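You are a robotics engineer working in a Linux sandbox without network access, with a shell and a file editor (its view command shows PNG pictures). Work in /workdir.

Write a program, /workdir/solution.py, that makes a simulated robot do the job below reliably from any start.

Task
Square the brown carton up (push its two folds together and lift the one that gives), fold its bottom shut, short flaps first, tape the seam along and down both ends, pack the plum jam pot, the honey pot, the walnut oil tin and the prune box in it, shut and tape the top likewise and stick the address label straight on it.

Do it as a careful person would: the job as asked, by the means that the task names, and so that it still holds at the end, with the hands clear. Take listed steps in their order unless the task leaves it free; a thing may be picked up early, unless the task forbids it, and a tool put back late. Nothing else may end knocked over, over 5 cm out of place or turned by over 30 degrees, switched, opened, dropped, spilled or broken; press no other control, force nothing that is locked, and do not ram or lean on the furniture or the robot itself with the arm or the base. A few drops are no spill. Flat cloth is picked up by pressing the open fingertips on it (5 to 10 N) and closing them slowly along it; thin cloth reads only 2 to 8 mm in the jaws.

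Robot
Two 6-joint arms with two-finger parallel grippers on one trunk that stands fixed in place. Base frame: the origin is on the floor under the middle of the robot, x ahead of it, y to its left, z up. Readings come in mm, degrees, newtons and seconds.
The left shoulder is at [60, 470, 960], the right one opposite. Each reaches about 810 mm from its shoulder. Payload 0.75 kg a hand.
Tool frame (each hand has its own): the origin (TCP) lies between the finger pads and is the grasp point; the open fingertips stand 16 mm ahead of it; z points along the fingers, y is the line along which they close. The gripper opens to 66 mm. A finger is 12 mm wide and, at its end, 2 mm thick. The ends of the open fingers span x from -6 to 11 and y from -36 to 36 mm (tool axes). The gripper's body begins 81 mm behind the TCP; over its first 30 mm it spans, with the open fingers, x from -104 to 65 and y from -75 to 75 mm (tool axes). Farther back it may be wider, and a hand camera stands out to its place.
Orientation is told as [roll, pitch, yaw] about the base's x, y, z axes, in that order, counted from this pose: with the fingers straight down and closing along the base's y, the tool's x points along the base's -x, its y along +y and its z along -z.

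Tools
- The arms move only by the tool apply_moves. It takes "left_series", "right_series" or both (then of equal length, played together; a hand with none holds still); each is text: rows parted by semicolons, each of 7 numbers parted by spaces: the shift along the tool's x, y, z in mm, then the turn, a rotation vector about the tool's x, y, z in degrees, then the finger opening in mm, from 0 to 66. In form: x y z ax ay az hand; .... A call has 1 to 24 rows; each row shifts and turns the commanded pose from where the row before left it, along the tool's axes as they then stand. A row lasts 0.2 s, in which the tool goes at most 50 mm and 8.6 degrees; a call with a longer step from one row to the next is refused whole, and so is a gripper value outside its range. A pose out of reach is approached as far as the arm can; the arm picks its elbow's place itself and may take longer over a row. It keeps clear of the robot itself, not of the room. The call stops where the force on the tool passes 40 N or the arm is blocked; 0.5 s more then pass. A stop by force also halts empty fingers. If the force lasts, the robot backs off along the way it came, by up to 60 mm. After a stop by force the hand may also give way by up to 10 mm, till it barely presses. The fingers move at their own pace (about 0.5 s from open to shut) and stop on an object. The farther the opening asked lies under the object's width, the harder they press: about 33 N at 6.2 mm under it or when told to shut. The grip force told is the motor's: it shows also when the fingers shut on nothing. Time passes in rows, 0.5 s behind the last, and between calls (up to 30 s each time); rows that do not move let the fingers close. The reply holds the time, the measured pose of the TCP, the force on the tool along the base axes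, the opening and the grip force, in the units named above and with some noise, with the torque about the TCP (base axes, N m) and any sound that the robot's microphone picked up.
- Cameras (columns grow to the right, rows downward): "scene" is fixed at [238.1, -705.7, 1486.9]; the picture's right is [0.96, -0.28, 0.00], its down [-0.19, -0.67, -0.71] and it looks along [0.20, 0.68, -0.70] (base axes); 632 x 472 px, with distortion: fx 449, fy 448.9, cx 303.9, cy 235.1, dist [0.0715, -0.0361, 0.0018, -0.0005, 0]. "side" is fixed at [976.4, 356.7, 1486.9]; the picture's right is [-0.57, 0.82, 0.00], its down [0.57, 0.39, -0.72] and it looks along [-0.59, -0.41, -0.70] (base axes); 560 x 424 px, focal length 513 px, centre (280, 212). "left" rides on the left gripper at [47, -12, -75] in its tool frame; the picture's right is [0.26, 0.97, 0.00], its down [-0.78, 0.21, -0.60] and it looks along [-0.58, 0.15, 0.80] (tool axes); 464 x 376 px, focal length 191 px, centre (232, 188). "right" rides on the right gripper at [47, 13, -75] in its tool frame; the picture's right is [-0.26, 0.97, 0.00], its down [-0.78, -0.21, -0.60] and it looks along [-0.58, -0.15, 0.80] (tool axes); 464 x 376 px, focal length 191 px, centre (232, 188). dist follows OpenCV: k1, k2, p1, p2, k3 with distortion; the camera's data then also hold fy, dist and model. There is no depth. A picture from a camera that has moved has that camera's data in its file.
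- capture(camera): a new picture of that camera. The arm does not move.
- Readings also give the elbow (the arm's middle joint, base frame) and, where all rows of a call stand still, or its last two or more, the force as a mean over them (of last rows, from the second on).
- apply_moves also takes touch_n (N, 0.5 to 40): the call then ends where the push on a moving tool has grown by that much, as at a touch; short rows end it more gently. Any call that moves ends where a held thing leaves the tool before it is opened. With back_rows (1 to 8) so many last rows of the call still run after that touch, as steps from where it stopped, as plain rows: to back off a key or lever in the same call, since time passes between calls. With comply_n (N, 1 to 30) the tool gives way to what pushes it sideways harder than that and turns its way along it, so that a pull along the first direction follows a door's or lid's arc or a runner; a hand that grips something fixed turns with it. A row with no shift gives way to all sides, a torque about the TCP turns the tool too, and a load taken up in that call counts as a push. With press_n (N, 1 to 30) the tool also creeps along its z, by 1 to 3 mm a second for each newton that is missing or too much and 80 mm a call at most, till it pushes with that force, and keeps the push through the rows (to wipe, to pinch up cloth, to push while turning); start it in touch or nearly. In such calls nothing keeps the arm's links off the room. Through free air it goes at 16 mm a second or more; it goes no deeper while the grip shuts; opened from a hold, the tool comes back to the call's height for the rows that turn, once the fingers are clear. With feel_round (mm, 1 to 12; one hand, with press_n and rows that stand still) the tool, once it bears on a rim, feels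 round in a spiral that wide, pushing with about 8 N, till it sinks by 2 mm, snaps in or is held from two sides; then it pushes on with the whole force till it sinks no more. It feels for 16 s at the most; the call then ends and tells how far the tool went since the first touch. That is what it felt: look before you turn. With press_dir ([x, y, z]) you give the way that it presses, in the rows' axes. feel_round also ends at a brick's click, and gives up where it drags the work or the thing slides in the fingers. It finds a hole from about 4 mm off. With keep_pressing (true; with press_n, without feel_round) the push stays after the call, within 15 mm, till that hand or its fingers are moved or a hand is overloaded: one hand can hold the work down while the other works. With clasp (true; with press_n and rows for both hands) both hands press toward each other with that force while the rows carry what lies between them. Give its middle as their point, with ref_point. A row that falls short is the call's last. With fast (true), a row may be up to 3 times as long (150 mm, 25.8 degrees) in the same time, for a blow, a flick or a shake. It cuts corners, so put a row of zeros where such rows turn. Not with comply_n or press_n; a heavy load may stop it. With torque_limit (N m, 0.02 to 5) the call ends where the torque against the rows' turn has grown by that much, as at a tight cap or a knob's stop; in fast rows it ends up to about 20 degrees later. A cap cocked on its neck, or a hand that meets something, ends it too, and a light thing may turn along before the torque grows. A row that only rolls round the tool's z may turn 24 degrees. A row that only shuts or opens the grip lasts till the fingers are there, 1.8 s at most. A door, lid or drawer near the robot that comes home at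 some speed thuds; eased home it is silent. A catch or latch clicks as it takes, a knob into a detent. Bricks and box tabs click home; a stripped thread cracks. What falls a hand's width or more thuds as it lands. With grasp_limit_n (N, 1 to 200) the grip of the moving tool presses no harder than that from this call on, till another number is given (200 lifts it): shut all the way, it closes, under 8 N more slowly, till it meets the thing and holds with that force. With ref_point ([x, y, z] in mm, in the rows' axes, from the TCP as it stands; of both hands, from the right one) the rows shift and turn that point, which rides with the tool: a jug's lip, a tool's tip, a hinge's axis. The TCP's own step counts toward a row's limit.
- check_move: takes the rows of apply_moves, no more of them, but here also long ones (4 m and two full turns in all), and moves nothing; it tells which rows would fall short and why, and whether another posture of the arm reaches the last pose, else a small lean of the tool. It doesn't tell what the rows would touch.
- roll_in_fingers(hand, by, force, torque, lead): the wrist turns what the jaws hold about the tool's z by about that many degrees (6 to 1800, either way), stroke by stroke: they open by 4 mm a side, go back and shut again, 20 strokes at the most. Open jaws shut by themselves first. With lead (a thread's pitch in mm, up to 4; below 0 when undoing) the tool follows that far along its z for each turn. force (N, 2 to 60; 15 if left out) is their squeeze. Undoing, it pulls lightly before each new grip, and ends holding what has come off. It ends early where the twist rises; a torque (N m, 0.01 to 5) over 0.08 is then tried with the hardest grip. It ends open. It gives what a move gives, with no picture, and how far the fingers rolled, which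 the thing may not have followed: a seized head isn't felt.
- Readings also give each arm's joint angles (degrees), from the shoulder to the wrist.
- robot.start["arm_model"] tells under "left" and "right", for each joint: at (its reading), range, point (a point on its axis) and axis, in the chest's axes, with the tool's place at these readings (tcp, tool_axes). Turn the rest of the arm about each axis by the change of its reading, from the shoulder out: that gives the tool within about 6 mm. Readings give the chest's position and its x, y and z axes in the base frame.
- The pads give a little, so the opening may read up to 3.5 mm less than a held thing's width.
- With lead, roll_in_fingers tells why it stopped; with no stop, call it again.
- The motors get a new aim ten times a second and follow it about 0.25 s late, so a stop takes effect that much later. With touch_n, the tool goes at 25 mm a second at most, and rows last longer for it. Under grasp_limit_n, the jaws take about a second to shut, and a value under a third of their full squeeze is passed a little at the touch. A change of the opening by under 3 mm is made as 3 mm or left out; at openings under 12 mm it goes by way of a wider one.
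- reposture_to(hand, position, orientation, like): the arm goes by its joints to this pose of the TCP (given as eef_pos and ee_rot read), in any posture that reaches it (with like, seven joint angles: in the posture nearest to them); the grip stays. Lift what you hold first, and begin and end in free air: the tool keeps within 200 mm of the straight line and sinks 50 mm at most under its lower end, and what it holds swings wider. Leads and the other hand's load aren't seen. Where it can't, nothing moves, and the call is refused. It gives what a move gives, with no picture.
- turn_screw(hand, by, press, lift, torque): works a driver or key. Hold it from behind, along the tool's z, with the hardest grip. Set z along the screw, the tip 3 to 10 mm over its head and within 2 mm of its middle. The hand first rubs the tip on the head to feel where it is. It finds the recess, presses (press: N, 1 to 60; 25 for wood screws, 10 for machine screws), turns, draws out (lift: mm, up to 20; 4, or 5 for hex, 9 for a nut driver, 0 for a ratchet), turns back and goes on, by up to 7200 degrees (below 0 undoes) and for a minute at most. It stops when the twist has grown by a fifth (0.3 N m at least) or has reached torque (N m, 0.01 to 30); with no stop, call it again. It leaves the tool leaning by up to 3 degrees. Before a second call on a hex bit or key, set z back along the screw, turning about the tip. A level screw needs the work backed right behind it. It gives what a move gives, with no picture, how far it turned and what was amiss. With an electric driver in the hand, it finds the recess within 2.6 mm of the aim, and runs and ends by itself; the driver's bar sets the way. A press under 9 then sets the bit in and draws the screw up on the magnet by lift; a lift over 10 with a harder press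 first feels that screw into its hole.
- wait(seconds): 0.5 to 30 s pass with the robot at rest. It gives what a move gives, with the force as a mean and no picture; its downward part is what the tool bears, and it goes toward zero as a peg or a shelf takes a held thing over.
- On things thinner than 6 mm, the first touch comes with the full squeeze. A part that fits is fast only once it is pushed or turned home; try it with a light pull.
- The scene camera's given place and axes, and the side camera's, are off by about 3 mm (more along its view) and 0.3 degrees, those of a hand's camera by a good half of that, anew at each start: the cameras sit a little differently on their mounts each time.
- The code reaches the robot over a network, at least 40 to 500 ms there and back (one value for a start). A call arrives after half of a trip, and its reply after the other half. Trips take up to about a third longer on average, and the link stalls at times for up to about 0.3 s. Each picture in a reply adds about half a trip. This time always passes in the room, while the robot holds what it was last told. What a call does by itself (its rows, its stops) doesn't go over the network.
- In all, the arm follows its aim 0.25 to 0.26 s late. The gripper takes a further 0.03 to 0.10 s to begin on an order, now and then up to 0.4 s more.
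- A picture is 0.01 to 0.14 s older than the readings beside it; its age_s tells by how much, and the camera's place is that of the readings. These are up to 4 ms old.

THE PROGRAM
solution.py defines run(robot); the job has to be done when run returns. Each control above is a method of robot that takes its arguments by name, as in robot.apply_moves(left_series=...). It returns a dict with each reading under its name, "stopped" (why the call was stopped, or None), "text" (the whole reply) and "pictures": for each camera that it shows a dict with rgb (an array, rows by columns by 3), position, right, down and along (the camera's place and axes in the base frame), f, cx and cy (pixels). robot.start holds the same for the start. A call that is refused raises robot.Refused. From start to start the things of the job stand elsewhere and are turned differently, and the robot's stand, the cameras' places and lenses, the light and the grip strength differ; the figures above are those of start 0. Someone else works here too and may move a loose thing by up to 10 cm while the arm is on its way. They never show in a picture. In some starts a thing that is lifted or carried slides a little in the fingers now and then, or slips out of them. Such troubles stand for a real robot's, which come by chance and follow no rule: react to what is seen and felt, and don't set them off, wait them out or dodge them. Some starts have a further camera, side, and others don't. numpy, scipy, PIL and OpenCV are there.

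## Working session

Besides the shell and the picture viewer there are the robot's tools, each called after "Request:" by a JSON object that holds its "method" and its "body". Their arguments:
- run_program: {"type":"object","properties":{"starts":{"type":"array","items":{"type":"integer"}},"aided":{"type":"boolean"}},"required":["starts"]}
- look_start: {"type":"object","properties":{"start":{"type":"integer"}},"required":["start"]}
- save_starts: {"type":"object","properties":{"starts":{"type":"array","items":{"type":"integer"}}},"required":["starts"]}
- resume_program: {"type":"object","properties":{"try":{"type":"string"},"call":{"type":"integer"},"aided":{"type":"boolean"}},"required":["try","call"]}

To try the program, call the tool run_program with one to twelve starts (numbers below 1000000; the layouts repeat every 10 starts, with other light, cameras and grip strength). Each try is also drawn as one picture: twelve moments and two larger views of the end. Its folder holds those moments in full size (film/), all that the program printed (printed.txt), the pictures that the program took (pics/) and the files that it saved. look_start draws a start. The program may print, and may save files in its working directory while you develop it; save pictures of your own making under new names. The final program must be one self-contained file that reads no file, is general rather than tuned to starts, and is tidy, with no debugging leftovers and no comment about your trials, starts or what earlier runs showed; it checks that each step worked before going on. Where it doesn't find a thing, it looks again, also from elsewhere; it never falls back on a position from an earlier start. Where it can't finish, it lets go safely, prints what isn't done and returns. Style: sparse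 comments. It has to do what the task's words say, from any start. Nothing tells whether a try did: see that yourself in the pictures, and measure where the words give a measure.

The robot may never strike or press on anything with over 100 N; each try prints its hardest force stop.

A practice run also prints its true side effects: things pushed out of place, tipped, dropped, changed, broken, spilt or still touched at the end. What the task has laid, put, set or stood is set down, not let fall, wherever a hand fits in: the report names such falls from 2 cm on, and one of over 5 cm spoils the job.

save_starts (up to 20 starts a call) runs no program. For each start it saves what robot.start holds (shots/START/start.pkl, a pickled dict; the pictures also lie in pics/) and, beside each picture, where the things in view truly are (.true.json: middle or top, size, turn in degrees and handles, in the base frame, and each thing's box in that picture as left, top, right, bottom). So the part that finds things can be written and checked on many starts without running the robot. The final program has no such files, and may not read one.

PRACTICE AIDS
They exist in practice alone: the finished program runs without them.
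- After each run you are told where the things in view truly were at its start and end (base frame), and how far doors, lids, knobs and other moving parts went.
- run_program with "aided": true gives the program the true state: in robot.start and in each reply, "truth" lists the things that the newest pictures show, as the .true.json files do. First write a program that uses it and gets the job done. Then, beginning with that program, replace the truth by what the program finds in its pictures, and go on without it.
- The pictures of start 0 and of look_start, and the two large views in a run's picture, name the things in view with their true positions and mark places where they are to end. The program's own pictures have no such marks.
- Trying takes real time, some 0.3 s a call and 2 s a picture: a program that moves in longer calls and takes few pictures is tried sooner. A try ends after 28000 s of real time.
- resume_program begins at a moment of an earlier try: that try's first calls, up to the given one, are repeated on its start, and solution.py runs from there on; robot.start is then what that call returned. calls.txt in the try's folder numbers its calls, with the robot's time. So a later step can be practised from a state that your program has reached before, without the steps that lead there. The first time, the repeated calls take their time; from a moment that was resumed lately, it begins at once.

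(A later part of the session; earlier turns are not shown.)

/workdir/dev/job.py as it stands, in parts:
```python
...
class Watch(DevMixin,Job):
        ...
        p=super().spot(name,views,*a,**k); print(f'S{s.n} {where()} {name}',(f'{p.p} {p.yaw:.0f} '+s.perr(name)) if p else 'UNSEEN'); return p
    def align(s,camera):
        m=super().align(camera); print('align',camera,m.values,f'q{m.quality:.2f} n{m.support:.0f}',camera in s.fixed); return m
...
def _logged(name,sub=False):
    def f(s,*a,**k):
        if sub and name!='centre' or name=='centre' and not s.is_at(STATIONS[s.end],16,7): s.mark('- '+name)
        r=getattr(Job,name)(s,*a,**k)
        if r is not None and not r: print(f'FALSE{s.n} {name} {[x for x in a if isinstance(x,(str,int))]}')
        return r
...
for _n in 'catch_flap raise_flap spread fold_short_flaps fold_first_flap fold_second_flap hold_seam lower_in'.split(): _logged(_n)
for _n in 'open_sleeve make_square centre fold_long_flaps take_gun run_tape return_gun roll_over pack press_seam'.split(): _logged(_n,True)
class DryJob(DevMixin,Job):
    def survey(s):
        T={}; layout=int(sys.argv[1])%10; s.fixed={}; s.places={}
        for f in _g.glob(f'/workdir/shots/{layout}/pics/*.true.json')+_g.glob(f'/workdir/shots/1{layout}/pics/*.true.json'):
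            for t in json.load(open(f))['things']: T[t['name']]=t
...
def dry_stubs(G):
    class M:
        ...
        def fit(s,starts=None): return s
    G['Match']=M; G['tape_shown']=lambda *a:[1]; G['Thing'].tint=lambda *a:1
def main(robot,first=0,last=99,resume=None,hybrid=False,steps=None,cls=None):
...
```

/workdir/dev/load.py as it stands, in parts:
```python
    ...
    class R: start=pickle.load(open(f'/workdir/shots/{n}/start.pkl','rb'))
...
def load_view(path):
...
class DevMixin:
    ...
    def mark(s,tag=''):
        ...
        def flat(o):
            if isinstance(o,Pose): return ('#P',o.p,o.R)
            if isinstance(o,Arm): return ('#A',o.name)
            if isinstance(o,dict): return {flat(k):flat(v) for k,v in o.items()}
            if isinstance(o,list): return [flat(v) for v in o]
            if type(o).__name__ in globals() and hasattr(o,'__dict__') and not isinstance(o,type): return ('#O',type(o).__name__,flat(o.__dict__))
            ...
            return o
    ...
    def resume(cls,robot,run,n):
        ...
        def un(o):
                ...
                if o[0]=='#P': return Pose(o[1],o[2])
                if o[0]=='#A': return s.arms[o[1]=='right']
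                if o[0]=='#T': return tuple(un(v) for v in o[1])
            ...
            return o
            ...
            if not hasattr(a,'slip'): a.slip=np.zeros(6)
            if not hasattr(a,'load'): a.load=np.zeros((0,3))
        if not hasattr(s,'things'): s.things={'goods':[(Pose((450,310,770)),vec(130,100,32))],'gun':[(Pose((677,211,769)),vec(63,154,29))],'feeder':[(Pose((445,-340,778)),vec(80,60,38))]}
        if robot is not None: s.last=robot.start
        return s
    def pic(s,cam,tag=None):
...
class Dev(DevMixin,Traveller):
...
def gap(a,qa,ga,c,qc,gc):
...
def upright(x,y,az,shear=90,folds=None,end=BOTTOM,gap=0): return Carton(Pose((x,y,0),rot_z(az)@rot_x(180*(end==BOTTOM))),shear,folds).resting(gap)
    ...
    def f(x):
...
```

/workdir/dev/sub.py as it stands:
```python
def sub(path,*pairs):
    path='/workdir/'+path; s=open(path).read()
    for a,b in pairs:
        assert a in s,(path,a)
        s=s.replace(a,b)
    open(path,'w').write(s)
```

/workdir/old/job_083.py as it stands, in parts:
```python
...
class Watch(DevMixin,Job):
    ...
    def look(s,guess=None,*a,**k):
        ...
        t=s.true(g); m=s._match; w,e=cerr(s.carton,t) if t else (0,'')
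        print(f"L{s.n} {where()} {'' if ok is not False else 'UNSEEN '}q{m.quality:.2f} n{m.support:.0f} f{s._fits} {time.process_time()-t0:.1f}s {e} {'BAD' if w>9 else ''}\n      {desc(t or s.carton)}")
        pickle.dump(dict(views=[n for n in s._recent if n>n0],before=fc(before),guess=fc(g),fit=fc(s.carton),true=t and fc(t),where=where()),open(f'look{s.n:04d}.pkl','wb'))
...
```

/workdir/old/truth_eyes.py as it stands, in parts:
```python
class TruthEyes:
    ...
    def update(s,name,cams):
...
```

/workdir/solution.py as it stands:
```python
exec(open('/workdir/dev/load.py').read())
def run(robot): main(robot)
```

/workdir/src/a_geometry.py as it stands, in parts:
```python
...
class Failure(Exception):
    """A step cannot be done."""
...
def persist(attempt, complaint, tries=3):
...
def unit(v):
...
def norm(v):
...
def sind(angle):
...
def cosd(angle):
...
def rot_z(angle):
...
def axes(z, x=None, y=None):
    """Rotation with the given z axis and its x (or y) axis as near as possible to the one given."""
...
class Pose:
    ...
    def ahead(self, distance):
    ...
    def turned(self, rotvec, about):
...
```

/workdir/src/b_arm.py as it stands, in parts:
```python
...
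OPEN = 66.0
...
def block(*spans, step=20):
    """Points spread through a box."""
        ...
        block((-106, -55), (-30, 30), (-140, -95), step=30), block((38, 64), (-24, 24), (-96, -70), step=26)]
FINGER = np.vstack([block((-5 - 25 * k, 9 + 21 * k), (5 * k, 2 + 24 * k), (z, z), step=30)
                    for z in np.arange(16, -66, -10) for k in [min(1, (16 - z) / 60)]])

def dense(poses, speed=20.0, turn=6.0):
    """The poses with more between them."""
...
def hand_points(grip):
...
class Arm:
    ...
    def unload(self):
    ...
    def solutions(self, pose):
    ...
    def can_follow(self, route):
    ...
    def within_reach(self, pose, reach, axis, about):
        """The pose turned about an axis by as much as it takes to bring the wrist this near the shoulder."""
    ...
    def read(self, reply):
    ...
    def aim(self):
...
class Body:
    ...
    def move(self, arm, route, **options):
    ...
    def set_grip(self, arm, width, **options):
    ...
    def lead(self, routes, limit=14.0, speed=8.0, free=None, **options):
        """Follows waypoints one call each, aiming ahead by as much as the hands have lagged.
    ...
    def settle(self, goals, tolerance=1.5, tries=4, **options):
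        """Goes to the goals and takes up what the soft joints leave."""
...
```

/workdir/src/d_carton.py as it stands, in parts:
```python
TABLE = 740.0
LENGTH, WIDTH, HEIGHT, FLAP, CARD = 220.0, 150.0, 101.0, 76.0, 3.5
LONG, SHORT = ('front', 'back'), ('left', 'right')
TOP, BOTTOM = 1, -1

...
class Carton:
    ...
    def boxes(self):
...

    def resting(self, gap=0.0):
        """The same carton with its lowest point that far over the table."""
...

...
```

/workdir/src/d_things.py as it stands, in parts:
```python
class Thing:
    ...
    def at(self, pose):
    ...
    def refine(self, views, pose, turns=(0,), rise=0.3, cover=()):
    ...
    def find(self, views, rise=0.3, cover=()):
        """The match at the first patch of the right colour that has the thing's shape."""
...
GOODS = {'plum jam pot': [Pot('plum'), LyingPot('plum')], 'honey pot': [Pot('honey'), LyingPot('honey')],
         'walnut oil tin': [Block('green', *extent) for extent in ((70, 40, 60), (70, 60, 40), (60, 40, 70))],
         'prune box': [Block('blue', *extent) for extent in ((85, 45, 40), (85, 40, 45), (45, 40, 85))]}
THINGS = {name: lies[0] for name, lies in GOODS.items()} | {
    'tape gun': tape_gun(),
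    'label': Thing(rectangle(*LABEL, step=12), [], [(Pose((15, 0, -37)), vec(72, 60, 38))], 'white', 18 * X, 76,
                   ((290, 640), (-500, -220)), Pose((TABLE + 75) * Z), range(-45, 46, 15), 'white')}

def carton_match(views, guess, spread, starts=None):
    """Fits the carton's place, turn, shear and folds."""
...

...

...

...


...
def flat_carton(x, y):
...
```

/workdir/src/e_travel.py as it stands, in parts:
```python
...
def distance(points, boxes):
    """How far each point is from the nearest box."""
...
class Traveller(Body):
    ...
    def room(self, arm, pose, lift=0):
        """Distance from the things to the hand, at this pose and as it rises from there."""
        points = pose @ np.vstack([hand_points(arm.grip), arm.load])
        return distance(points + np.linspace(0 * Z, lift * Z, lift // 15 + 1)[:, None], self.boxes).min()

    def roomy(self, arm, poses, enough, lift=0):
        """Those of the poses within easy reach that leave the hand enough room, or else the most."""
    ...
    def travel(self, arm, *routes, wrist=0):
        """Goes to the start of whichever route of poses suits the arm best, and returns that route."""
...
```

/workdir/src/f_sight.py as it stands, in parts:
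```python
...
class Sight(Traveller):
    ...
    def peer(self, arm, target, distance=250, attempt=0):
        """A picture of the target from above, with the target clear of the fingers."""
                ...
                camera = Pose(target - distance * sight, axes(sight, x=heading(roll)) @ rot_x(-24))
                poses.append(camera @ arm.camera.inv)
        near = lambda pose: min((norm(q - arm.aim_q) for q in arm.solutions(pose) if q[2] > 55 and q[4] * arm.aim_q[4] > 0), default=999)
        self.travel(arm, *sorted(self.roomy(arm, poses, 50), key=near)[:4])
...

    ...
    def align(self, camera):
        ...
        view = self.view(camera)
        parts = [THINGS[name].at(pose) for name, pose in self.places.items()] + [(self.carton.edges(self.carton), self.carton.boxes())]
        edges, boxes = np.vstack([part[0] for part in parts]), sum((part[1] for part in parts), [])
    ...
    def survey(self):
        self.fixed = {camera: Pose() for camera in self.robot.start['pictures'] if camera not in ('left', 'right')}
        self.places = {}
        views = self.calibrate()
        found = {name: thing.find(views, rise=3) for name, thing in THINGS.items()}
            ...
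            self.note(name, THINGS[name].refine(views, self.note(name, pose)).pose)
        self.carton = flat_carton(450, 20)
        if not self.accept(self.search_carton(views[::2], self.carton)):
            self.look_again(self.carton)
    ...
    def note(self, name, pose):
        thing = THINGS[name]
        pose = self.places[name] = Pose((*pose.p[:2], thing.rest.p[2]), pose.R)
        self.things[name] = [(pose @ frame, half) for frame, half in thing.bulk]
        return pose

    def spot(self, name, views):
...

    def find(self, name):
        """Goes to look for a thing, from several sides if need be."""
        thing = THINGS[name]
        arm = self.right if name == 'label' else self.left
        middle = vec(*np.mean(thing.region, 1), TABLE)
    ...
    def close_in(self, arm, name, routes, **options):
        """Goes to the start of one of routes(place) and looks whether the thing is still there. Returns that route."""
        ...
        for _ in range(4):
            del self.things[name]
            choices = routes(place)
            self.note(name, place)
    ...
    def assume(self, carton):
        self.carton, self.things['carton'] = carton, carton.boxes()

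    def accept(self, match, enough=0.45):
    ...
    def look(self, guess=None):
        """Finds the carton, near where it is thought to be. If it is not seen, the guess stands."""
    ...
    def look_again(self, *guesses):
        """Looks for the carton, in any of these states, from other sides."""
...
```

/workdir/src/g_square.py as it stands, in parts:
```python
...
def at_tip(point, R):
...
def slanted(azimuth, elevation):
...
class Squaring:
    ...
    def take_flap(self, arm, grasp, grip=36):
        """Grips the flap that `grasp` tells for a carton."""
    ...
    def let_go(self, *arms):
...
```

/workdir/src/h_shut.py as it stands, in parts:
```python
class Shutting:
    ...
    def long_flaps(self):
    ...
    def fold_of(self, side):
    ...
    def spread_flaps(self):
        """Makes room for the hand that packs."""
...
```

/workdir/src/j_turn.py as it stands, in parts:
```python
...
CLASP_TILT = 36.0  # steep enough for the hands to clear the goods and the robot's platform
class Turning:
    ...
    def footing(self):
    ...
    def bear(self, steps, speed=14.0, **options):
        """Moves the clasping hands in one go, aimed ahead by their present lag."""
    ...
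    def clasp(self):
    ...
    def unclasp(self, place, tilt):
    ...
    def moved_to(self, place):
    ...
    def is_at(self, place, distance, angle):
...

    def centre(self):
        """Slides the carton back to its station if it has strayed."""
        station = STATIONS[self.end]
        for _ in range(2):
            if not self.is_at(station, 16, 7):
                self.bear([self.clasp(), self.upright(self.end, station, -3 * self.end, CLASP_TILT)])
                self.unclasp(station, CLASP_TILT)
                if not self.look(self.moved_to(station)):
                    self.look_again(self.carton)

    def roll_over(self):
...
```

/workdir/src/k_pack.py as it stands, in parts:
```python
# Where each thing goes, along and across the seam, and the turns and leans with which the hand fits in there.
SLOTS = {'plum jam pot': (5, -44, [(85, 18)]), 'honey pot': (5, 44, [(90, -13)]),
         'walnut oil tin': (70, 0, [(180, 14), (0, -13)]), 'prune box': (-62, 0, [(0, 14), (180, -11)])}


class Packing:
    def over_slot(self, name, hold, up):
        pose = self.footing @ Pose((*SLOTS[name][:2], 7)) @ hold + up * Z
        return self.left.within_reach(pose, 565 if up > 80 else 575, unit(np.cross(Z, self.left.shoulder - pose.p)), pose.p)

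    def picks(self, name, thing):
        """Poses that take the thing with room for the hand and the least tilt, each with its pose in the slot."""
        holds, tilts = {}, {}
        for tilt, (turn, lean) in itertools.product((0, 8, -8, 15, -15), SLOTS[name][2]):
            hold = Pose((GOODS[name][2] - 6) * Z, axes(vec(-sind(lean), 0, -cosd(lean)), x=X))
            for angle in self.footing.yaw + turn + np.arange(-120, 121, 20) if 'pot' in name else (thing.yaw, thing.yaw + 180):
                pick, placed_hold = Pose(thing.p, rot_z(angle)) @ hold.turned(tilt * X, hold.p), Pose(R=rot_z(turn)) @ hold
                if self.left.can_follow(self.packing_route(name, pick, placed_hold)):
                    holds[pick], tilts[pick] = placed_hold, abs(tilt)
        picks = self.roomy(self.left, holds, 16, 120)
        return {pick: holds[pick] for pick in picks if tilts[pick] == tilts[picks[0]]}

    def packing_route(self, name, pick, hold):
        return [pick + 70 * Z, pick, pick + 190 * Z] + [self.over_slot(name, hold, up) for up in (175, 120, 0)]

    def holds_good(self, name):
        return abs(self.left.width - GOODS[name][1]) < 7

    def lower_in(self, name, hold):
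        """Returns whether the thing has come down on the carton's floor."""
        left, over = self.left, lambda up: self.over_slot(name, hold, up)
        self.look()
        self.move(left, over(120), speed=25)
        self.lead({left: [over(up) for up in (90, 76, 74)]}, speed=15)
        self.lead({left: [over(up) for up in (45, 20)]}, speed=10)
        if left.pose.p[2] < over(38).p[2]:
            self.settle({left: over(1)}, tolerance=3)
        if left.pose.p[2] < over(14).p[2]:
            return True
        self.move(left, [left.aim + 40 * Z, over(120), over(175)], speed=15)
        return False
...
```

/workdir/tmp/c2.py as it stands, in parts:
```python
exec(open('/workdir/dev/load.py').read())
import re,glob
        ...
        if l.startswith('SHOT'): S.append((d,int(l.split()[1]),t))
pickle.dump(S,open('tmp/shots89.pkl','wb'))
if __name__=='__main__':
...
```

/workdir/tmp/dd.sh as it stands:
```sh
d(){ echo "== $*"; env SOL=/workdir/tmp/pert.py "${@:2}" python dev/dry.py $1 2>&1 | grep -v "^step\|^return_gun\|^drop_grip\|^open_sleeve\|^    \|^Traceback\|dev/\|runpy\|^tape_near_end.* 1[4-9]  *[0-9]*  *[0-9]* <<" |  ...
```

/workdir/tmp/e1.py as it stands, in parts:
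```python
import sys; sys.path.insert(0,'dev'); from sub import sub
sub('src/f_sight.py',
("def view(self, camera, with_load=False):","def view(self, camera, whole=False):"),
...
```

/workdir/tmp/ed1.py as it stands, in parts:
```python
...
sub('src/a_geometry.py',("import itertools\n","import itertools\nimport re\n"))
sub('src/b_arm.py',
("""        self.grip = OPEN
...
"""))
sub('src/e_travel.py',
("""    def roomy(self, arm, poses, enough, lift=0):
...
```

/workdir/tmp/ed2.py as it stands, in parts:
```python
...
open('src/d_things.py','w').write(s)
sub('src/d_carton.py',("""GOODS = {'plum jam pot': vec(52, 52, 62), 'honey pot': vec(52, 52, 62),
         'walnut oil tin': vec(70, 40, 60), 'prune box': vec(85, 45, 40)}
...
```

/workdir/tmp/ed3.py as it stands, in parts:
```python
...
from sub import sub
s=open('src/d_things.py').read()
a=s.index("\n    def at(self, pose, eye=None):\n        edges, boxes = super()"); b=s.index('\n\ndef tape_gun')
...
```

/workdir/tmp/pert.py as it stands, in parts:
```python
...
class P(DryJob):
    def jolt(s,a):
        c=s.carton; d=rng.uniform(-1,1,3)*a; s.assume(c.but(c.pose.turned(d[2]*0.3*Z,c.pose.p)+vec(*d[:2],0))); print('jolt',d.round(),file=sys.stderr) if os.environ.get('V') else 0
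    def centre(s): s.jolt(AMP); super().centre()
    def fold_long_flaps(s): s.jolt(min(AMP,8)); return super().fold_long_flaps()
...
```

```bash
cd /workdir && cat > tmp/t1.py <<'EOF'
exec(open('/workdir/dev/load.py').read())
S=pickle.load(open('tmp/shots89.pkl','rb')); ims=[]
N=int(sys.argv[1]); bad=0
for i in range(0,len(S),3):
    r,n,t=S[i]
    vs=[load_view(f'{r}/v{n:04d}.pkl') for r,n,_ in S[i:i+N]]; name=t['name']; t0=time.process_time()
    ms=[k.find(vs,rise=5) for k in GOODS[name]]
    good=[m for m in ms if m]
    if good:
        m=max(good,key=lambda m:m.score)
        ms=[k.refine(vs,m.pose,k.turns,5) for k in GOODS[name]]
    o=[]
    best=max([m for m in ms if m and m.good],key=lambda m:m.score,default=None)
    for k,m in zip(GOODS[name],ms):
        if m and m.good: o.append(f"{'*' if m is best else ''}q{m.quality:.2f} s{m.score:.0f} e{(m.pose@vec(0,0,k.bulk[0][1][2])-t['centre']).round().astype(int).tolist()} z{m.pose.p[2]-740:.0f}")
        else: o.append('-')
    print(r[-6:],n,name[:5],t['tilt'],t['centre'][2]-740,' | '.join(o),f'{time.process_time()-t0:.1f}s')
EOF
python tmp/t1.py 2; python tmp/t1.py 3
```

```text
start0 138 plum  0 44.0 q0.72 s19 e[2, -13, -18] z-5 | *q0.74 s30 e[6, -27, -22] z-4 0.5s
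start0 147 honey 2 40.0 *q0.86 s35 e[1, 3, 0] z9 | - 0.5s
start0 156 walnu 2 38.0 *q0.80 s22 e[1, 4, -1] z7 | q0.59 s10 e[2, -8, -16] z2 | q0.76 s18 e[-1, 6, -2] z1 0.7s
start0 165 prune 7 25.0 q0.83 s25 e[2, -2, -10] z-5 | *q0.84 s30 e[2, -1, -7] z-5 | q0.63 s9 e[1, 0, 10] z-7 0.6s
start1 132 plum  92 34.0 q0.71 s13 e[9, -13, -20] z-17 | *q0.77 s32 e[16, -18, -19] z-11 0.5s
start1 141 honey 2 39.0 *q0.85 s32 e[3, 2, -1] z7 | q0.75 s24 e[-3, -4, -3] z10 0.5s
start1 150 walnu 0 43.0 *q0.83 s24 e[3, -2, -8] z5 | q0.74 s17 e[5, -5, -16] z7 | q0.75 s19 e[4, 1, -9] z-1 0.6s
start1 159 prune 90 22.0 q0.74 s19 e[11, 1, -18] z-16 | *q0.82 s25 e[6, 1, -10] z-10 | q0.60 s10 e[8, 1, 6] z-14 0.6s
start2 138 plum  90 26.0 q0.58 s9 e[8, -10, 1] z-4 | *q0.74 s30 e[10, -22, 4] z4 0.5s
start2 147 honey 0 44.0 - | *q0.77 s34 e[17, -35, -5] z13 0.5s
start2 156 walnu 2 40.0 *q0.83 s23 e[7, -1, -7] z3 | q0.58 s13 e[16, -5, -9] z11 | q0.81 s21 e[6, 3, -3] z2 0.6s
start2 165 prune 89 31.0 q0.81 s24 e[9, -2, -14] z-3 | *q0.83 s27 e[7, 1, -7] z2 | q0.57 s9 e[11, 3, 13] z1 0.7s
start4 138 plum  12 36.0 *q0.83 s33 e[7, 7, -1] z4 | q0.70 s26 e[14, -14, -6] z4 0.4s
start4 147 honey 2 41.0 *q0.85 s34 e[8, 2, -1] z9 | q0.78 s32 e[27, -5, -7] z8 0.4s
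start4 156 walnu 91 44.0 q0.71 s16 e[12, 0, 2] z16 | q0.59 s8 e[11, -11, -11] z13 | *q0.76 s20 e[9, 1, -3] z6 0.6s
start4 165 prune 90 22.0 q0.74 s19 e[10, -2, -9] z-7 | *q0.83 s27 e[9, -1, -6] z-6 | q0.55 s8 e[5, 1, 12] z-8 0.7s
start5 141 plum  13 36.0 *q0.80 s29 e[-6, 9, -4] z1 | q0.76 s25 e[5, -11, -6] z4 0.4s
start5 150 honey 2 39.0 *q0.84 s33 e[-6, 4, -1] z7 | q0.72 s26 e[2, 2, -9] z4 0.5s
start5 159 walnu 0 43.0 *q0.82 s23 e[-4, 0, -5] z8 | q0.64 s12 e[-7, -11, -18] z5 | q0.76 s20 e[-5, 2, -6] z2 0.6s
start5 168 prune 2 30.0 *q0.85 s28 e[-7, 1, -6] z4 | q0.86 s28 e[-6, 3, -4] z4 | q0.60 s9 e[-3, 2, 14] z1 0.6s
start6 134 plum  2 43.0 *q0.85 s35 e[-5, 5, 0] z12 | q0.71 s20 e[2, -14, 1] z18 0.6s
start6 143 honey 2 39.0 *q0.85 s34 e[-7, 6, -1] z7 | q0.75 s22 e[10, -1, -9] z4 0.6s
start6 152 walnu 8 36.0 *q0.78 s18 e[0, 4, -10] z-4 | q0.58 s10 e[2, 9, -13] z3 | q0.76 s17 e[-2, 7, -6] z-5 0.6s
start6 161 prune 0 33.0 q0.83 s24 e[-4, 4, -15] z-2 | *q0.84 s26 e[-3, 4, -8] z2 | q0.67 s9 e[-18, 9, 2] z-7 0.6s
start7 137 plum  0 31.0 *q0.84 s35 e[3, -1, 0] z0 | q0.72 s24 e[12, -20, -1] z4 0.7s
start7 146 honey 2 43.0 *q0.82 s30 e[2, 0, -2] z10 | q0.75 s27 e[13, -11, -9] z8 0.6s
start7 155 walnu 90 20.0 q0.65 s11 e[3, -1, 16] z6 | *q0.84 s23 e[5, 0, -5] z-5 | q0.68 s12 e[-2, -5, 18] z3 0.6s
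start7 164 prune 178 28.0 *q0.82 s26 e[1, 0, -3] z5 | q0.71 s18 e[1, 1, 0] z5 | - 0.7s
start9 136 plum  0 31.0 *q0.85 s34 e[-4, -8, 1] z1 | q0.75 s16 e[9, -13, -4] z1 0.5s
start9 145 honey 2 40.0 *q0.82 s32 e[-5, -6, -1] z8 | q0.67 s21 e[1, -7, -3] z11 0.5s
start9 154 walnu 2 42.0 *q0.78 s19 e[-7, -14, -11] z1 | q0.56 s7 e[-6, -14, -26] z-4 | q0.68 s15 e[-10, -6, -6] z1 0.6s
start9 163 prune 180 20.0 *q0.78 s21 e[-5, -10, -1] z-1 | q0.63 s15 e[-5, -9, -2] z-4 | - 0.6s
start0 138 plum  0 44.0 *q0.87 s55 e[1, 1, -1] z12 | q0.73 s38 e[8, -17, -1] z17 0.7s
start0 147 honey 2 40.0 *q0.86 s51 e[1, 4, 1] z10 | q0.75 s36 e[0, -17, 0] z14 0.6s
start0 156 walnu 2 38.0 *q0.83 s32 e[1, 3, -2] z6 | q0.60 s15 e[2, -7, -16] z2 | q0.79 s27 e[1, 5, -4] z-1 0.9s
start0 165 prune 7 25.0 q0.85 s40 e[2, -1, -9] z-4 | *q0.86 s43 e[2, 0, -7] z-4 | q0.62 s16 e[2, 3, 9] z-9 0.9s
start1 132 plum  92 34.0 q0.71 s23 e[7, -11, -16] z-13 | *q0.86 s54 e[4, -1, -4] z4 0.7s
start1 141 honey 2 39.0 *q0.86 s49 e[4, 2, -2] z6 | q0.71 s34 e[-3, -5, -3] z10 0.6s
start1 150 walnu 0 43.0 *q0.85 s37 e[4, -2, -9] z4 | q0.76 s28 e[4, -3, -14] z9 | q0.77 s28 e[4, 0, -10] z-2 0.9s
start1 159 prune 90 22.0 q0.70 s24 e[10, 1, -15] z-13 | *q0.83 s38 e[5, 0, -7] z-8 | q0.58 s13 e[4, 1, 14] z-7 0.8s
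start2 138 plum  90 26.0 q0.67 s22 e[6, -4, -6] z-11 | *q0.84 s56 e[5, 1, 0] z-0 0.6s
start2 147 honey 0 44.0 *q0.87 s51 e[6, 0, -4] z9 | q0.76 s42 e[5, -19, -10] z8 0.6s
start2 156 walnu 2 40.0 *q0.85 s33 e[6, 1, -3] z7 | q0.59 s17 e[16, -4, -6] z14 | q0.83 s32 e[5, 4, -2] z3 0.8s
start2 165 prune 89 31.0 q0.81 s35 e[9, -2, -15] z-4 | *q0.85 s39 e[8, 0, -11] z-2 | q0.61 s13 e[13, 5, 6] z-6 0.8s
start4 138 plum  12 36.0 *q0.85 s51 e[7, 7, -1] z4 | q0.78 s42 e[32, -3, -7] z3 0.6s
start4 147 honey 2 41.0 *q0.86 s50 e[8, 2, -1] z9 | q0.77 s44 e[27, -4, -10] z5 0.6s
start4 156 walnu 91 44.0 q0.73 s26 e[12, 0, 2] z16 | q0.62 s15 e[10, -10, -13] z11 | *q0.79 s30 e[9, 1, -3] z6 0.8s
start4 165 prune 90 22.0 q0.73 s26 e[9, -2, -9] z-7 | *q0.84 s37 e[8, -1, -5] z-6 | - 0.9s
start5 141 plum  13 36.0 *q0.81 s45 e[-6, 9, 0] z5 | q0.76 s40 e[4, -11, -6] z4 0.6s
start5 150 honey 2 39.0 *q0.86 s49 e[-6, 4, -2] z6 | q0.75 s37 e[2, 2, -10] z3 0.6s
start5 159 walnu 0 43.0 *q0.84 s34 e[-5, -1, -6] z7 | q0.65 s18 e[-8, -11, -20] z3 | q0.75 s27 e[-5, 2, -7] z1 0.8s
start5 168 prune 2 30.0 q0.86 s40 e[-7, 0, -8] z2 | *q0.86 s40 e[-7, 2, -4] z3 | q0.61 s10 e[-10, 3, 11] z-1 0.8s
start6 134 plum  2 43.0 *q0.85 s50 e[-5, 5, -1] z11 | q0.72 s34 e[1, -16, -2] z15 0.8s
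start6 143 honey 2 39.0 *q0.85 s48 e[-7, 6, -1] z7 | q0.74 s34 e[-8, -23, 0] z13 0.8s
start6 152 walnu 8 36.0 *q0.79 s27 e[0, 4, -12] z-6 | q0.56 s13 e[2, 9, -15] z1 | q0.75 s24 e[-2, 7, -9] z-8 0.8s
start6 161 prune 0 33.0 q0.85 s36 e[-5, 3, -16] z-3 | *q0.85 s38 e[-5, 3, -15] z-4 | q0.74 s17 e[-18, 9, -1] z-10 0.8s
start7 137 plum  0 31.0 *q0.86 s52 e[3, 0, 0] z0 | q0.75 s35 e[5, -18, 3] z8 0.8s
start7 146 honey 2 43.0 *q0.84 s46 e[2, -1, -2] z10 | q0.70 s35 e[16, -3, -13] z4 0.6s
start7 155 walnu 90 20.0 q0.62 s17 e[5, 5, 3] z-7 | *q0.85 s36 e[5, -1, -7] z-7 | q0.64 s18 e[-1, 2, 4] z-11 0.8s
start7 164 prune 178 28.0 *q0.82 s38 e[2, -1, -3] z5 | q0.72 s26 e[1, 1, 0] z5 | - 0.9s
start9 136 plum  0 31.0 *q0.84 s48 e[-4, -8, 0] z0 | q0.78 s27 e[-11, -20, -5] z0 1.0s
start9 145 honey 2 40.0 *q0.83 s46 e[-5, -6, -2] z7 | q0.71 s34 e[1, -7, -2] z12 0.6s
start9 154 walnu 2 42.0 *q0.80 s28 e[-7, -14, -11] z1 | - | q0.70 s24 e[-10, -6, -6] z1 0.8s
start9 163 prune 180 20.0 *q0.80 s31 e[-5, -10, -2] z-2 | q0.62 s18 e[-5, -9, -2] z-5 | q0.56 s5 e[-5, 9, 21] z-2 0.8s
```

```bash
cd /workdir && cat > tmp/ed4.py <<'EOF'
import sys; sys.path.insert(0,'dev')
from sub import sub
sub('src/d_things.py',("""def carton_match(""",'''def identify(lies, views, cover):
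    """The match of whichever way of lying fits these pictures best."""
    best = lambda matches: max((match for match in matches if match and match.good), key=lambda match: match.score, default=None)
    rough = best(lie.find(views, 4, cover) for lie in lies)
    return rough and best(lie.refine(views, rough.pose, lie.turns, 4, cover) for lie in lies)


def carton_match('''))
sub('src/d_carton.py',("LENGTH, WIDTH, HEIGHT, FLAP, CARD = 220.0, 150.0, 101.0, 76.0, 3.5\n","LENGTH, WIDTH, HEIGHT, FLAP, CARD = 220.0, 150.0, 101.0, 76.0, 3.5\nFLOOR = 2 * CARD\n"),
("""    def resting(self, gap=0.0):""","""    def contains(self, pose):
        return self.pose.R[2, 2] > 0.9 and (np.abs((self.pose.inv @ pose.p)[:2]) < (LENGTH / 2, WIDTH / 2)).all()

    def resting(self, gap=0.0):"""))
sub('src/f_sight.py',
("""                poses.append(camera @ arm.camera.inv)
""","""                if not attempt or norm(camera.p - arm.pose @ arm.camera.p) > 70:
                    poses.append(camera @ arm.camera.inv)
"""),
("""        self.places = {}
        views""","""        self.places, self.kinds, self.contents, self.carton = {}, dict(THINGS), [], flat_carton(450, 20)
        views"""),
("""        self.carton = flat_carton(450, 20)
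        if not self.accept""","""        if not self.accept"""),
("parts = [THINGS[name].at(pose)","parts = [self.kinds[name].at(pose)"),
("""        thing = THINGS[name]
        pose = self.places[name] = Pose((*pose.p[:2], thing.rest.p[2]), pose.R)
""","""        thing = self.kinds[name]
        pose = self.places[name] = Pose((*pose.p[:2], thing.rest.p[2] + FLOOR * self.carton.contains(pose)), pose.R)
"""),
("""        thing = THINGS[name]
        match = name in self.places and thing.refine(views, self.places[name])
        if not (match and match.good):
            match = thing.find(views)
""","""        thing, cover = self.kinds[name], self.things['carton']
        match = name in self.places and thing.refine(views, self.places[name], cover=cover)
        if not (match and match.good):
            match = thing.find(views, cover=cover)
"""),
("""    def find(self, name):
        \"\"\"Goes to look for a thing, from several sides if need be.\"\"\"
        thing = THINGS[name]
""","""    def find_good(self, name):
        \"\"\"It takes pictures from three sides to tell how one of the goods lies.\"\"\"
        last = [self.places[name].p[:2]] if name in self.places else []
        for target in [*last, (430, 290), self.carton.pose.p[:2], (550, 130)]:
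            views = [self.peer(self.left, vec(*target, TABLE + 40), 260, attempt) for attempt in range(3)]
            match = identify(GOODS[name], views, self.things['carton'])
            if match:
                self.kinds[name] = match.thing
                return self.note(name, match.pose)
        raise Failure(f'the {name} is not to be found')

    def find(self, name):
        \"\"\"Goes to look for a thing, from several sides if need be.\"\"\"
        if name in GOODS:
            return self.find_good(name)
        thing = THINGS[name]
"""),
("""            del self.things[name]
            choices""","""            self.things.pop(name, None)
            choices"""),
("""        self.carton, self.things['carton'] = carton, carton.boxes()
""","""        self.carton = carton
        self.things['carton'] = carton.boxes() + [(carton.pose @ frame, half) for frame, half in self.contents]
"""))
sub('src/e_travel.py',("np.vstack([hand_points(arm.grip), arm.load])\n        return distance(points + np","np.vstack([hand_points(arm.grip), arm.load])\n        return distance(points + np"))
sub('src/b_arm.py',("""FINGER = np.vstack([block((-5 - 25 * k, 9 + 21 * k), (5 * k, 2 + 24 * k), (z, z), step=30)
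""","""FINGER = np.vstack([block((-5 - 25 * k, 9 + 21 * k), (5 * k, 2 + 24 * k), (z, z), step=30)
"""))
sub('src/j_turn.py',
("""    def centre(self):
        \"\"\"Slides the carton back to its station if it has strayed.\"\"\"
        station = STATIONS[self.end]
        for _ in range(2):
            if not self.is_at(station, 16, 7):
                self.bear([self.clasp(), self.upright(self.end, station, -3 * self.end, CLASP_TILT)])
                self.unclasp(station, CLASP_TILT)
                if not self.look(self.moved_to(station)):
                    self.look_again(self.carton)
""","""    def slide(self, place):
        \"\"\"Draws the carton along by the right hand's long flap if that stands out, or else between both hands.\"\"\"
        side = self.long_flaps[self.right]
        if self.fold_of(side) < -20:
            grasp = lambda carton: carton.grasp(side, self.end, -62, 44, -1, -16)
            self.take_flap(self.right, grasp)
            self.lead({self.right: [grasp(self.moved_to(each)) for each in dense([self.footing, place], 25)[1:] + [place]]})
            self.let_go(self.right)
        else:
            self.bear([self.clasp(), self.upright(self.end, place, -3 * self.end, CLASP_TILT)])
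            self.unclasp(place, CLASP_TILT)

    def centre(self, place=None):
        \"\"\"Brings the carton to a place, as a rule its station, unless it is there.\"\"\"
        place = place or STATIONS[self.end]
        for _ in range(2):
            if not self.is_at(place, 16, 7):
                self.slide(place)
                if not self.look(self.moved_to(place)):
                    self.look_again(self.carton)
"""))
open('src/k_pack.py','w').write('''# Where each thing goes, along and across the seam, and the turns and leans with which the hand fits in there.
SLOTS = {'plum jam pot': (6, -41, [(85, 18)]), 'honey pot': (6, 41, [(90, -13)]),
         'walnut oil tin': (70, 0, [(180, 14), (0, -13)]), 'prune box': (-63, 0, [(0, 14), (180, -11)])}
ASIDE = Pose((422, -57, TABLE), rot_z(52))


class Packing:
    def over_slot(self, name, hold, up, footing=None):
        pose = (footing or self.footing) @ Pose((*SLOTS[name][:2], FLOOR)) @ hold + up * Z
        return self.left.within_reach(pose, 565 if up > 80 else 575, unit(np.cross(Z, self.left.shoulder - pose.p)), pose.p)

    def packing_route(self, name, pick, hold):
        return [pick + 70 * Z, pick, pick + 190 * Z] + [self.over_slot(name, hold, up, STATIONS[TOP]) for up in (175, 120, 0)]

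    def picks(self, name, place):
        """Poses that take the thing with room for the hand and the least tilt, each with its pose in the slot."""
        left, thing, holds, tilts = self.left, self.kinds[name], {}, {}
        left.grip = min(OPEN, thing.width + (12 if self.carton.contains(place) else 22))
        self.things.pop(name, None)
        for tilt, (turn, lean) in itertools.product((0, 8, -8, 15, -15), SLOTS[name][2]):
            hold = Pose(thing.grip_height * Z, axes(vec(-sind(lean), 0, -cosd(lean)), x=X))
            for angle in STATIONS[TOP].yaw + turn + np.arange(-120, 121, 20) if isinstance(thing, Pot) else place.yaw + vec(0, 180):
                pick, stowed = Pose(place.p, rot_z(angle)) @ hold.turned(tilt * X, hold.p), Pose(R=rot_z(turn)) @ hold
                if left.can_follow(self.packing_route(name, pick, stowed)):
                    holds[pick], tilts[pick] = stowed, abs(tilt)
        picks = self.roomy(left, holds, 16, 120)
        return {pick: holds[pick] for pick in picks if tilts[pick] == tilts[picks[0]]}

    def cramped(self, name, place):
        """Whether the thing lies in or by the carton and leaves the hand no room."""
        near = distance(place.p + 100 * Z, self.things['carton']) < 120
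        return near and self.room(self.left, next(iter(self.picks(name, place))), 120) < 3

    def make_way(self, place):
        self.centre(place)
        self.travel(self.right, at_tip(vec(440, -190, 1010), slanted(100, -45)))

    def reach_for(self, name):
        """Brings the hand over the thing. Returns the pose that takes it and the pose in its slot."""
        holds = {}

        def routes(place):
            behind = (place.p - self.footing.p) @ (ASIDE.p - self.footing.p) < 0
            if behind and not self.carton.contains(place) and self.cramped(name, place):
                self.make_way(ASIDE)
            holds.clear()
            holds.update(self.picks(name, place))
            return [self.packing_route(name, *each) for each in holds.items()]

        pick = self.close_in(self.left, name, routes)[1]
        return pick, holds[min(holds, key=lambda each: each.gap(pick)[1])]

    def holds_good(self):
        return len(self.left.load) and self.left.width > 15

    def lift(self, name, pick):
        left, thing = self.left, self.kinds[name]
        self.lead({left: [pick + up * Z for up in (65, 45)]})
        self.settle({left: pick + 30 * Z}, tolerance=2, tries=3)
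        self.lead({left: [pick + up * Z for up in (12, 0)]})
        if left.pose.p[2] < pick.p[2] + 10 and self.set_grip(left, 0) and abs(left.width - thing.width) < 7:
            (frame, half), = thing.bulk
            left.load = pick.inv @ self.places[name] @ frame @ block(*zip(-half, half), step=30)
        for up in (25, 190):
            if self.holds_good():
                self.move(left, pick + up * Z, speed=25)

    def lower_in(self, name, hold):
        """Returns whether the thing has come down on the carton's floor."""
        left, over = self.left, lambda up: self.over_slot(name, hold, up)
        if self.holds_good():
            self.move(left, over(175), speed=25)
            self.look()
        for heights, speed in (((120,), 25), ((90, 76, 74), 15), ((45, 20), 10)):
            if self.holds_good():
                self.lead({left: [over(up) for up in heights]}, speed=speed)
        if self.holds_good() and left.pose.p[2] < over(40).p[2]:
            self.settle({left: over(1)}, tolerance=3, tries=3)
        if self.holds_good() and left.pose.p[2] > over(22).p[2]:
            self.move(left, [left.aim + 40 * Z, over(120), over(175)], speed=15)
            return False
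        return self.holds_good()

    def release(self):
        left = self.left
        self.set_grip(left, min(OPEN, left.width + 10))
        left.unload()

    def stow(self, name, place):
        self.things.pop(name, None)
        self.contents += [(self.carton.pose.inv @ place @ frame, half) for frame, half in self.kinds[name].bulk]
        self.look()

    def pack(self, name, home):
        """One go at packing a thing. If it does not go in, it is put down at `home`."""
        left, place = self.left, self.places[name]
        if self.carton.contains(place) and self.cramped(name, place):
            self.stow(name, place)
            return True
        pick, hold = self.reach_for(name)
        self.lift(name, pick)
        with contextlib.suppress(Failure):
            if self.holds_good():
                self.make_way(STATIONS[TOP])
            if self.lower_in(name, hold) or self.lower_in(name, hold):
                self.release()
                self.move(left, [left.aim + 30 * Z] + [self.over_slot(name, hold, up) for up in (100, 150)], speed=15, rest=1)
                self.stow(name, self.footing @ Pose((*SLOTS[name][:2], FLOOR), rot_z(hold.yaw)))
                return True
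        if self.holds_good():
            down = pick + (home.p - self.places[name].p)
            self.travel(left, [down + 120 * Z, down])
            self.lead({left: [down + up * Z for up in (60, 25, 8, 0)]})
        self.release()
        under = Pose(left.pose.p)
        self.move(left, left.aim + max(0, TABLE + 220 - left.aim.p[2]) * Z, speed=15)
        self.note(name, under)
        self.find(name)
        return False

    def pack_all(self):
        self.spread_flaps()
        for name in GOODS:
            self.make_way(STATIONS[TOP])
            home = self.places[name]
            persist(lambda: self.pack(name, home), f'the {name} does not get into the carton', 4)
''')
EOF
python tmp/ed4.py && grep -n "GOODS\[" src/*.py dev/job.py dev/dry.py dev/load.py
```

```text
src/f_sight.py:115:            match = identify(GOODS[name], views, self.things['carton'])
dev/job.py:14:    t=T[TRUE_NAME.get(name,name)]; return Pose(vec(*t['centre'])-(GOODS[name][2]/2*Z if name in GOODS else 0),rot_z(guess.yaw+wrap(t['yaw']+90-guess.yaw,180)))
dev/dry.py:32:                if f.f_code.co_name=='pack' and a.name=='left': w=GOODS[f.f_locals['name']][1]
```

```bash
cd /workdir && cat > tmp/ed5.py <<'EOF'
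import sys; sys.path.insert(0,'dev')
from sub import sub
sub('dev/job.py',("(GOODS[name][2]/2*Z if name in GOODS else 0)","((THINGS[name].bulk[0][1][2])*Z if name in GOODS else 0)"),
("s.fixed={}; s.places={}\n","s.fixed={}; s.places={}; s.kinds=dict(THINGS); s.contents=[]; s.carton=flat_carton(450,20)\n"),
("    if sub and name!='centre' or name=='centre' and not s.is_at(STATIONS[s.end],16,7): s.mark('- '+name)","    if sub: s.mark('- '+name)"),
("open_sleeve make_square centre fold_long_flaps","open_sleeve make_square slide fold_long_flaps"),
("    def align(s,camera):","""    def find_good(s,name):
        p=super().find_good(name); t=s.known.get(name); print(f'FOUND{s.n} {name} lie{GOODS[name].index(s.kinds[name])} {p.p} {p.yaw:.0f}',t and (s.gauge@vec(*t['centre']),t['yaw'],t['tilt'])); return p
    def lift(s,name,pick):
        print(f'   lift{s.n} {name} room{s.room(s.left,pick,120):.0f} at{pick.p} yaw{pick.yaw:.0f}'); return super().lift(name,pick)
    def align(s,camera):"""),
("G['Thing'].tint=lambda *a:1","G['Thing'].tint=lambda *a:1; G['identify']=lambda lies,*a:G['DROP'](lies)"))
sub('dev/dry.py',("w=GOODS[f.f_locals['name']][1]","w=f.f_locals['self'].kinds[f.f_locals['name']].width"))
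sub('dev/load.py',("""            if isinstance(o,Arm): return ('#A',o.name)
""","""            if isinstance(o,Arm): return ('#A',o.name)
            if isinstance(o,Thing): return ('#K',*next((n,i) for n in THINGS for i,k in enumerate(GOODS.get(n,[THINGS[n]])) if k is o))
"""),("""                if o[0]=='#A':""","""                if o[0]=='#K': return GOODS.get(o[1],[THINGS[o[1]]])[o[2]]
                if o[0]=='#A':"""),
("""            if not hasattr(a,'load'): a.load=np.zeros((0,3))
""","""            if not hasattr(a,'load'): a.load=np.zeros((0,3))
            if not hasattr(a,'adrift'): a.adrift=False
        if not hasattr(s,'kinds'): s.kinds=dict(THINGS); s.contents=[]
"""))
sub('tmp/pert.py',("def centre(s): s.jolt(AMP); super().centre()","def centre(s,place=None): s.jolt(0 if len(s.left.load) or place is ASIDE else AMP); super().centre(place)"))
EOF
python tmp/ed5.py && cat > tmp/t2.py <<'EOF'
exec(open('/workdir/dev/load.py').read())
import glob
# room of candidate turning places in recorded surveys
C=[(415,-25,66),(425,-40,66),(415,-40,72),(410,-30,74),(425,-20,72),(420,-50,60),(435,-45,66),(405,-45,66),(420,-10,66),(420,-10,58)]
print(C)
for run in sorted(glob.glob('runs/088_start*')):
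    n=min(int(p.split('_')[-1][:-4]) for p in glob.glob(run+'/state_*.pkl'))
    b=Watch.resume(None,run[5:],n)
    goods=[x for k,v in b.things.items() if k in GOODS for x in v]; fe=b.things['label']
    o=[]
    for x,y,a in C:
        pl=Pose((x,y,TABLE),rot_z(a))
        poses=[pose for end,tilt in ((BOTTOM,10),(TOP,14)) for pose,*_ in b.upright(end,pl,-3,tilt).values()]
        P=np.vstack([p@hand_points(16) for p in poses])
        o.append(f'{distance(P,goods).min():3.0f}/{distance(P,fe).min():3.0f}')
    print(run[-2:],' '.join(o))
EOF
python tmp/t2.py
```

```text
[(415, -25, 66), (425, -40, 66), (415, -40, 72), (410, -30, 74), (425, -20, 72), (420, -50, 60), (435, -45, 66), (405, -45, 66), (420, -10, 66), (420, -10, 58)]
60   0/ 26   6/ 23   0/ 19   0/ 20   0/ 25  17/ 23  12/ 20   0/ 23   0/ 33   5/ 42
61  23/ 17  29/  3  30/  0  25/  1  16/ 10  35/  0  30/  0  34/  0   7/ 21   7/ 21
62  14/ 17  17/  4   0/  0   0/  1   0/ 10  27/  0  19/  0  14/  0  11/ 21  11/ 21
63   0/ 18   5/  7  10/  0   0/  6   0/ 13  25/  3  13/  0  19/  3   0/ 21   7/ 21
64  20/ 17  29/  4  19/  0  18/  2  10/ 11  30/  2  29/  0  28/  0   4/ 21   4/ 21
65  20/ 19  31/ 16  18/ 10  12/ 14  12/ 15  33/ 15  32/ 10  26/ 13  16/ 22  32/ 24
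66   0/ 21   3/ 17  11/ 14   0/ 18   0/ 19  20/ 17   9/ 17  17/ 17   0/ 25   1/ 29
67   0/ 32   8/ 20   0/ 19   0/ 21   0/ 22  26/ 43  18/ 17   5/ 32   0/ 34  11/ 63
68   5/ 60  23/ 47   9/ 33   0/ 33   0/ 30  33/ 73  25/ 37  17/ 64   0/ 60  14/ 93
69   4/ 59  19/ 47  20/ 33  14/ 32   0/ 32  31/ 75  24/ 38  27/ 65   0/ 60   0/ 92
70   0/ 26   4/ 23   0/ 19   0/ 20   0/ 25  17/ 22  12/ 20   0/ 22   0/ 32   5/ 41
72  14/ 17  18/  3   0/  0   0/  1   0/ 10  28/  2  20/  0  14/  0  11/ 21  12/ 21
```

```bash
cd /workdir && cat > tmp/t2.py <<'EOF'
exec(open('/workdir/dev/load.py').read())
import glob
C=list(itertools.product((415,425,435),(-15,-25,-35,-45),(58,62,66)))
R=[]
for run in sorted(glob.glob('runs/088_start*')):
    n=min(int(p.split('_')[-1][:-4]) for p in glob.glob(run+'/state_*.pkl'))
    b=Watch.resume(None,run[5:],n)
    goods=[x for k,v in b.things.items() if k in GOODS for x in v]; fe=b.things['label']
    o=[]
    for x,y,a in C:
        pl=Pose((x,y,TABLE),rot_z(a))
        poses=[pose for end,tilt in ((BOTTOM,10),(TOP,14)) for pose,*_ in b.upright(end,pl,-3,tilt).values()]
        P=np.vstack([p@hand_points(16) for p in poses])
        o.append(min(distance(P,goods).min(),distance(P,fe).min()))
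    R.append(o)
R=np.array(R)
for c,r in zip(C,R.T):
    pl=Pose((*c[:2],TABLE),rot_z(c[2])); w=b.upright(TOP,pl,-3,14); k=[]
    for a in b.arms:
        q=a.solutions(w[a][0]); k.append(f'{q[0][2]:.0f}' if q else '-')
    wr=w[b.right][0].ahead(-200).p
    print(c,r.round().astype(int),'min',round(r.min()),k,wr,round(w[b.left][0].gap(Pose(R=pl.R@axes(vec(-cosd(14),0,-sind(14)),y=-Z)))[1]))
EOF
python tmp/t2.py
```

```text
(415, -15, 58) [ 5 14 14 11 10 22  4 14 14  7  5 14] min 4 ['52', '138'] [ 240.4 -289.7  862.1] 2
(415, -15, 62) [ 0 14 14  0 10 21  0  4 11  1  0 14] min 0 ['59', '136'] [ 260.  -301.2  862.1] 0
(415, -15, 66) [ 0 13  8  0 11 17  0  0  0  2  0  8] min 0 ['69', '134'] [ 280.3 -311.3  862.1] 0
(415, -25, 58) [12 17 14 12 18 21  6 14 16 15 12 14] min 6 ['53', '139'] [ 240.4 -299.7  862.1] 4
(415, -25, 62) [ 7 17 14  0 17 21  0 12 17 11  8 14] min 0 ['58', '137'] [ 260.  -311.2  862.1] 0
(415, -25, 66) [ 0 17 14  0 17 19  0  0  5  4  0 14] min 0 ['67', '135'] [ 280.3 -321.3  862.1] 0
(415, -35, 58) [12 17 17 17 17 18 13 16 22 25 12 17] min 12 ['51', '140'] [ 240.4 -309.7  862.1] 4
(415, -35, 62) [12 11 12  7 12 17  5 14 21 21 11 12] min 5 ['56', '139'] [ 260.  -321.2  862.1] 0
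(415, -35, 66) [ 0  8  9  5  9 17  6  0 13 14  0  8] min 0 ['66', '136'] [ 280.3 -331.3  862.1] 0
(415, -45, 58) [15 14 14 13 16 17 17 24 31 30 15 16] min 13 ['53', '141'] [ 240.4 -319.7  862.1] 6
(415, -45, 62) [13  1  2  6  2 17 14 18 28 29 12  2] min 1 ['54', '140'] [ 260.  -331.2  862.1] 0
(415, -45, 66) [ 0  0  0  3  0 12 14  6 21 24  0  0] min 0 ['64', '138'] [ 280.3 -341.3  862.1] 0
(425, -15, 58) [ 6 11 15 10  7 22  3 14 14  4  6 14] min 3 ['54', '136'] [ 250.4 -289.7  862.1] 6
(425, -15, 62) [ 5  8 12  2  6 21  0 12 14  1  5 13] min 0 ['55', '135'] [ 270.  -301.2  862.1] 0
(425, -15, 66) [ 0 13 14  0  7 21  0  0  2  0  0 14] min 0 ['65', '133'] [ 290.3 -311.3  862.1] 0
(425, -25, 58) [12 17 16 16 16 21 10 14 15 14 12 15] min 10 ['52', '137'] [ 250.4 -299.7  862.1] 6
(425, -25, 62) [ 9 17 14  8 15 20  2 14 14 11  9 14] min 2 ['53', '136'] [ 270.  -311.2  862.1] 0
(425, -25, 66) [ 2 17 14  0 16 19  0  4 10  4  1 14] min 0 ['64', '134'] [ 290.3 -321.3  862.1] 0
(425, -35, 58) [12 16 17 17 17 18 12 16 22 22 12 17] min 12 ['54', '139'] [ 250.4 -309.7  862.1] 8
(425, -35, 62) [12 11 12 14 12 17  8 15 19 19 12 12] min 8 ['55', '137'] [ 270.  -321.2  862.1] 2
(425, -35, 66) [ 6  8  9  1  9 17  0  6 18 14  4  8] min 0 ['62', '135'] [ 290.3 -331.3  862.1] 0
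(425, -45, 58) [15  6  7 11  8 17 19 23 30 29 15  8] min 6 ['52', '140'] [ 250.4 -319.7  862.1] 8
(425, -45, 62) [13  1  2  6  2 16 15 20 27 29 13  2] min 1 ['53', '138'] [ 270.  -331.2  862.1] 2
(425, -45, 66) [ 6  0  0  3  0 11  8 10 27 24  4  0] min 0 ['60', '136'] [ 290.3 -341.3  862.1] 0
(435, -15, 58) [ 6 11 16 13  4 22  6 14 14  3  6 16] min 3 ['53', '135'] [ 260.4 -289.7  862.1] 8
(435, -15, 62) [ 5  8 12 10  2 21  3 11 14  0  5 12] min 0 ['54', '133'] [ 280.  -301.2  862.1] 2
(435, -15, 66) [ 5  7 12  0  2 21  0  7  8  0  4 12] min 0 ['61', '131'] [ 300.3 -311.3  862.1] 0
(435, -25, 58) [12 17 17 18 13 21 13 14 17 13 12 17] min 12 ['51', '136'] [ 260.4 -299.7  862.1] 8
(435, -25, 62) [ 9 17 17 16 11 19  9 14 14 10 10 16] min 9 ['52', '134'] [ 280.  -311.2  862.1] 2
(435, -25, 66) [ 6 14 14  0 12 19  0 11 15  5  5 14] min 0 ['59', '132'] [ 300.3 -321.3  862.1] 0
(435, -35, 58) [12 16 16 17 17 18 15 16 22 21 12 16] min 12 ['53', '137'] [ 260.4 -309.7  862.1] 10
(435, -35, 62) [12 11 12 17 12 17 11 14 19 18 12 12] min 11 ['54', '135'] [ 280.  -321.2  862.1] 4
(435, -35, 66) [12  6  7  5  8 17  0 14 18 14 12  7] min 0 ['58', '133'] [ 300.3 -331.3  862.1] 0
(435, -45, 58) [15  6  6 11  7 17 18 22 31 29 15  6] min 6 ['51', '138'] [ 260.4 -319.7  862.1] 10
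(435, -45, 62) [13  1  2  7  2 15 17 19 27 28 13  2] min 1 ['52', '137'] [ 280.  -331.2  862.1] 4
(435, -45, 66) [12  0  0  0  0 10  9 17 25 24 12  0] min 0 ['56', '134'] [ 300.3 -341.3  862.1] 0
```

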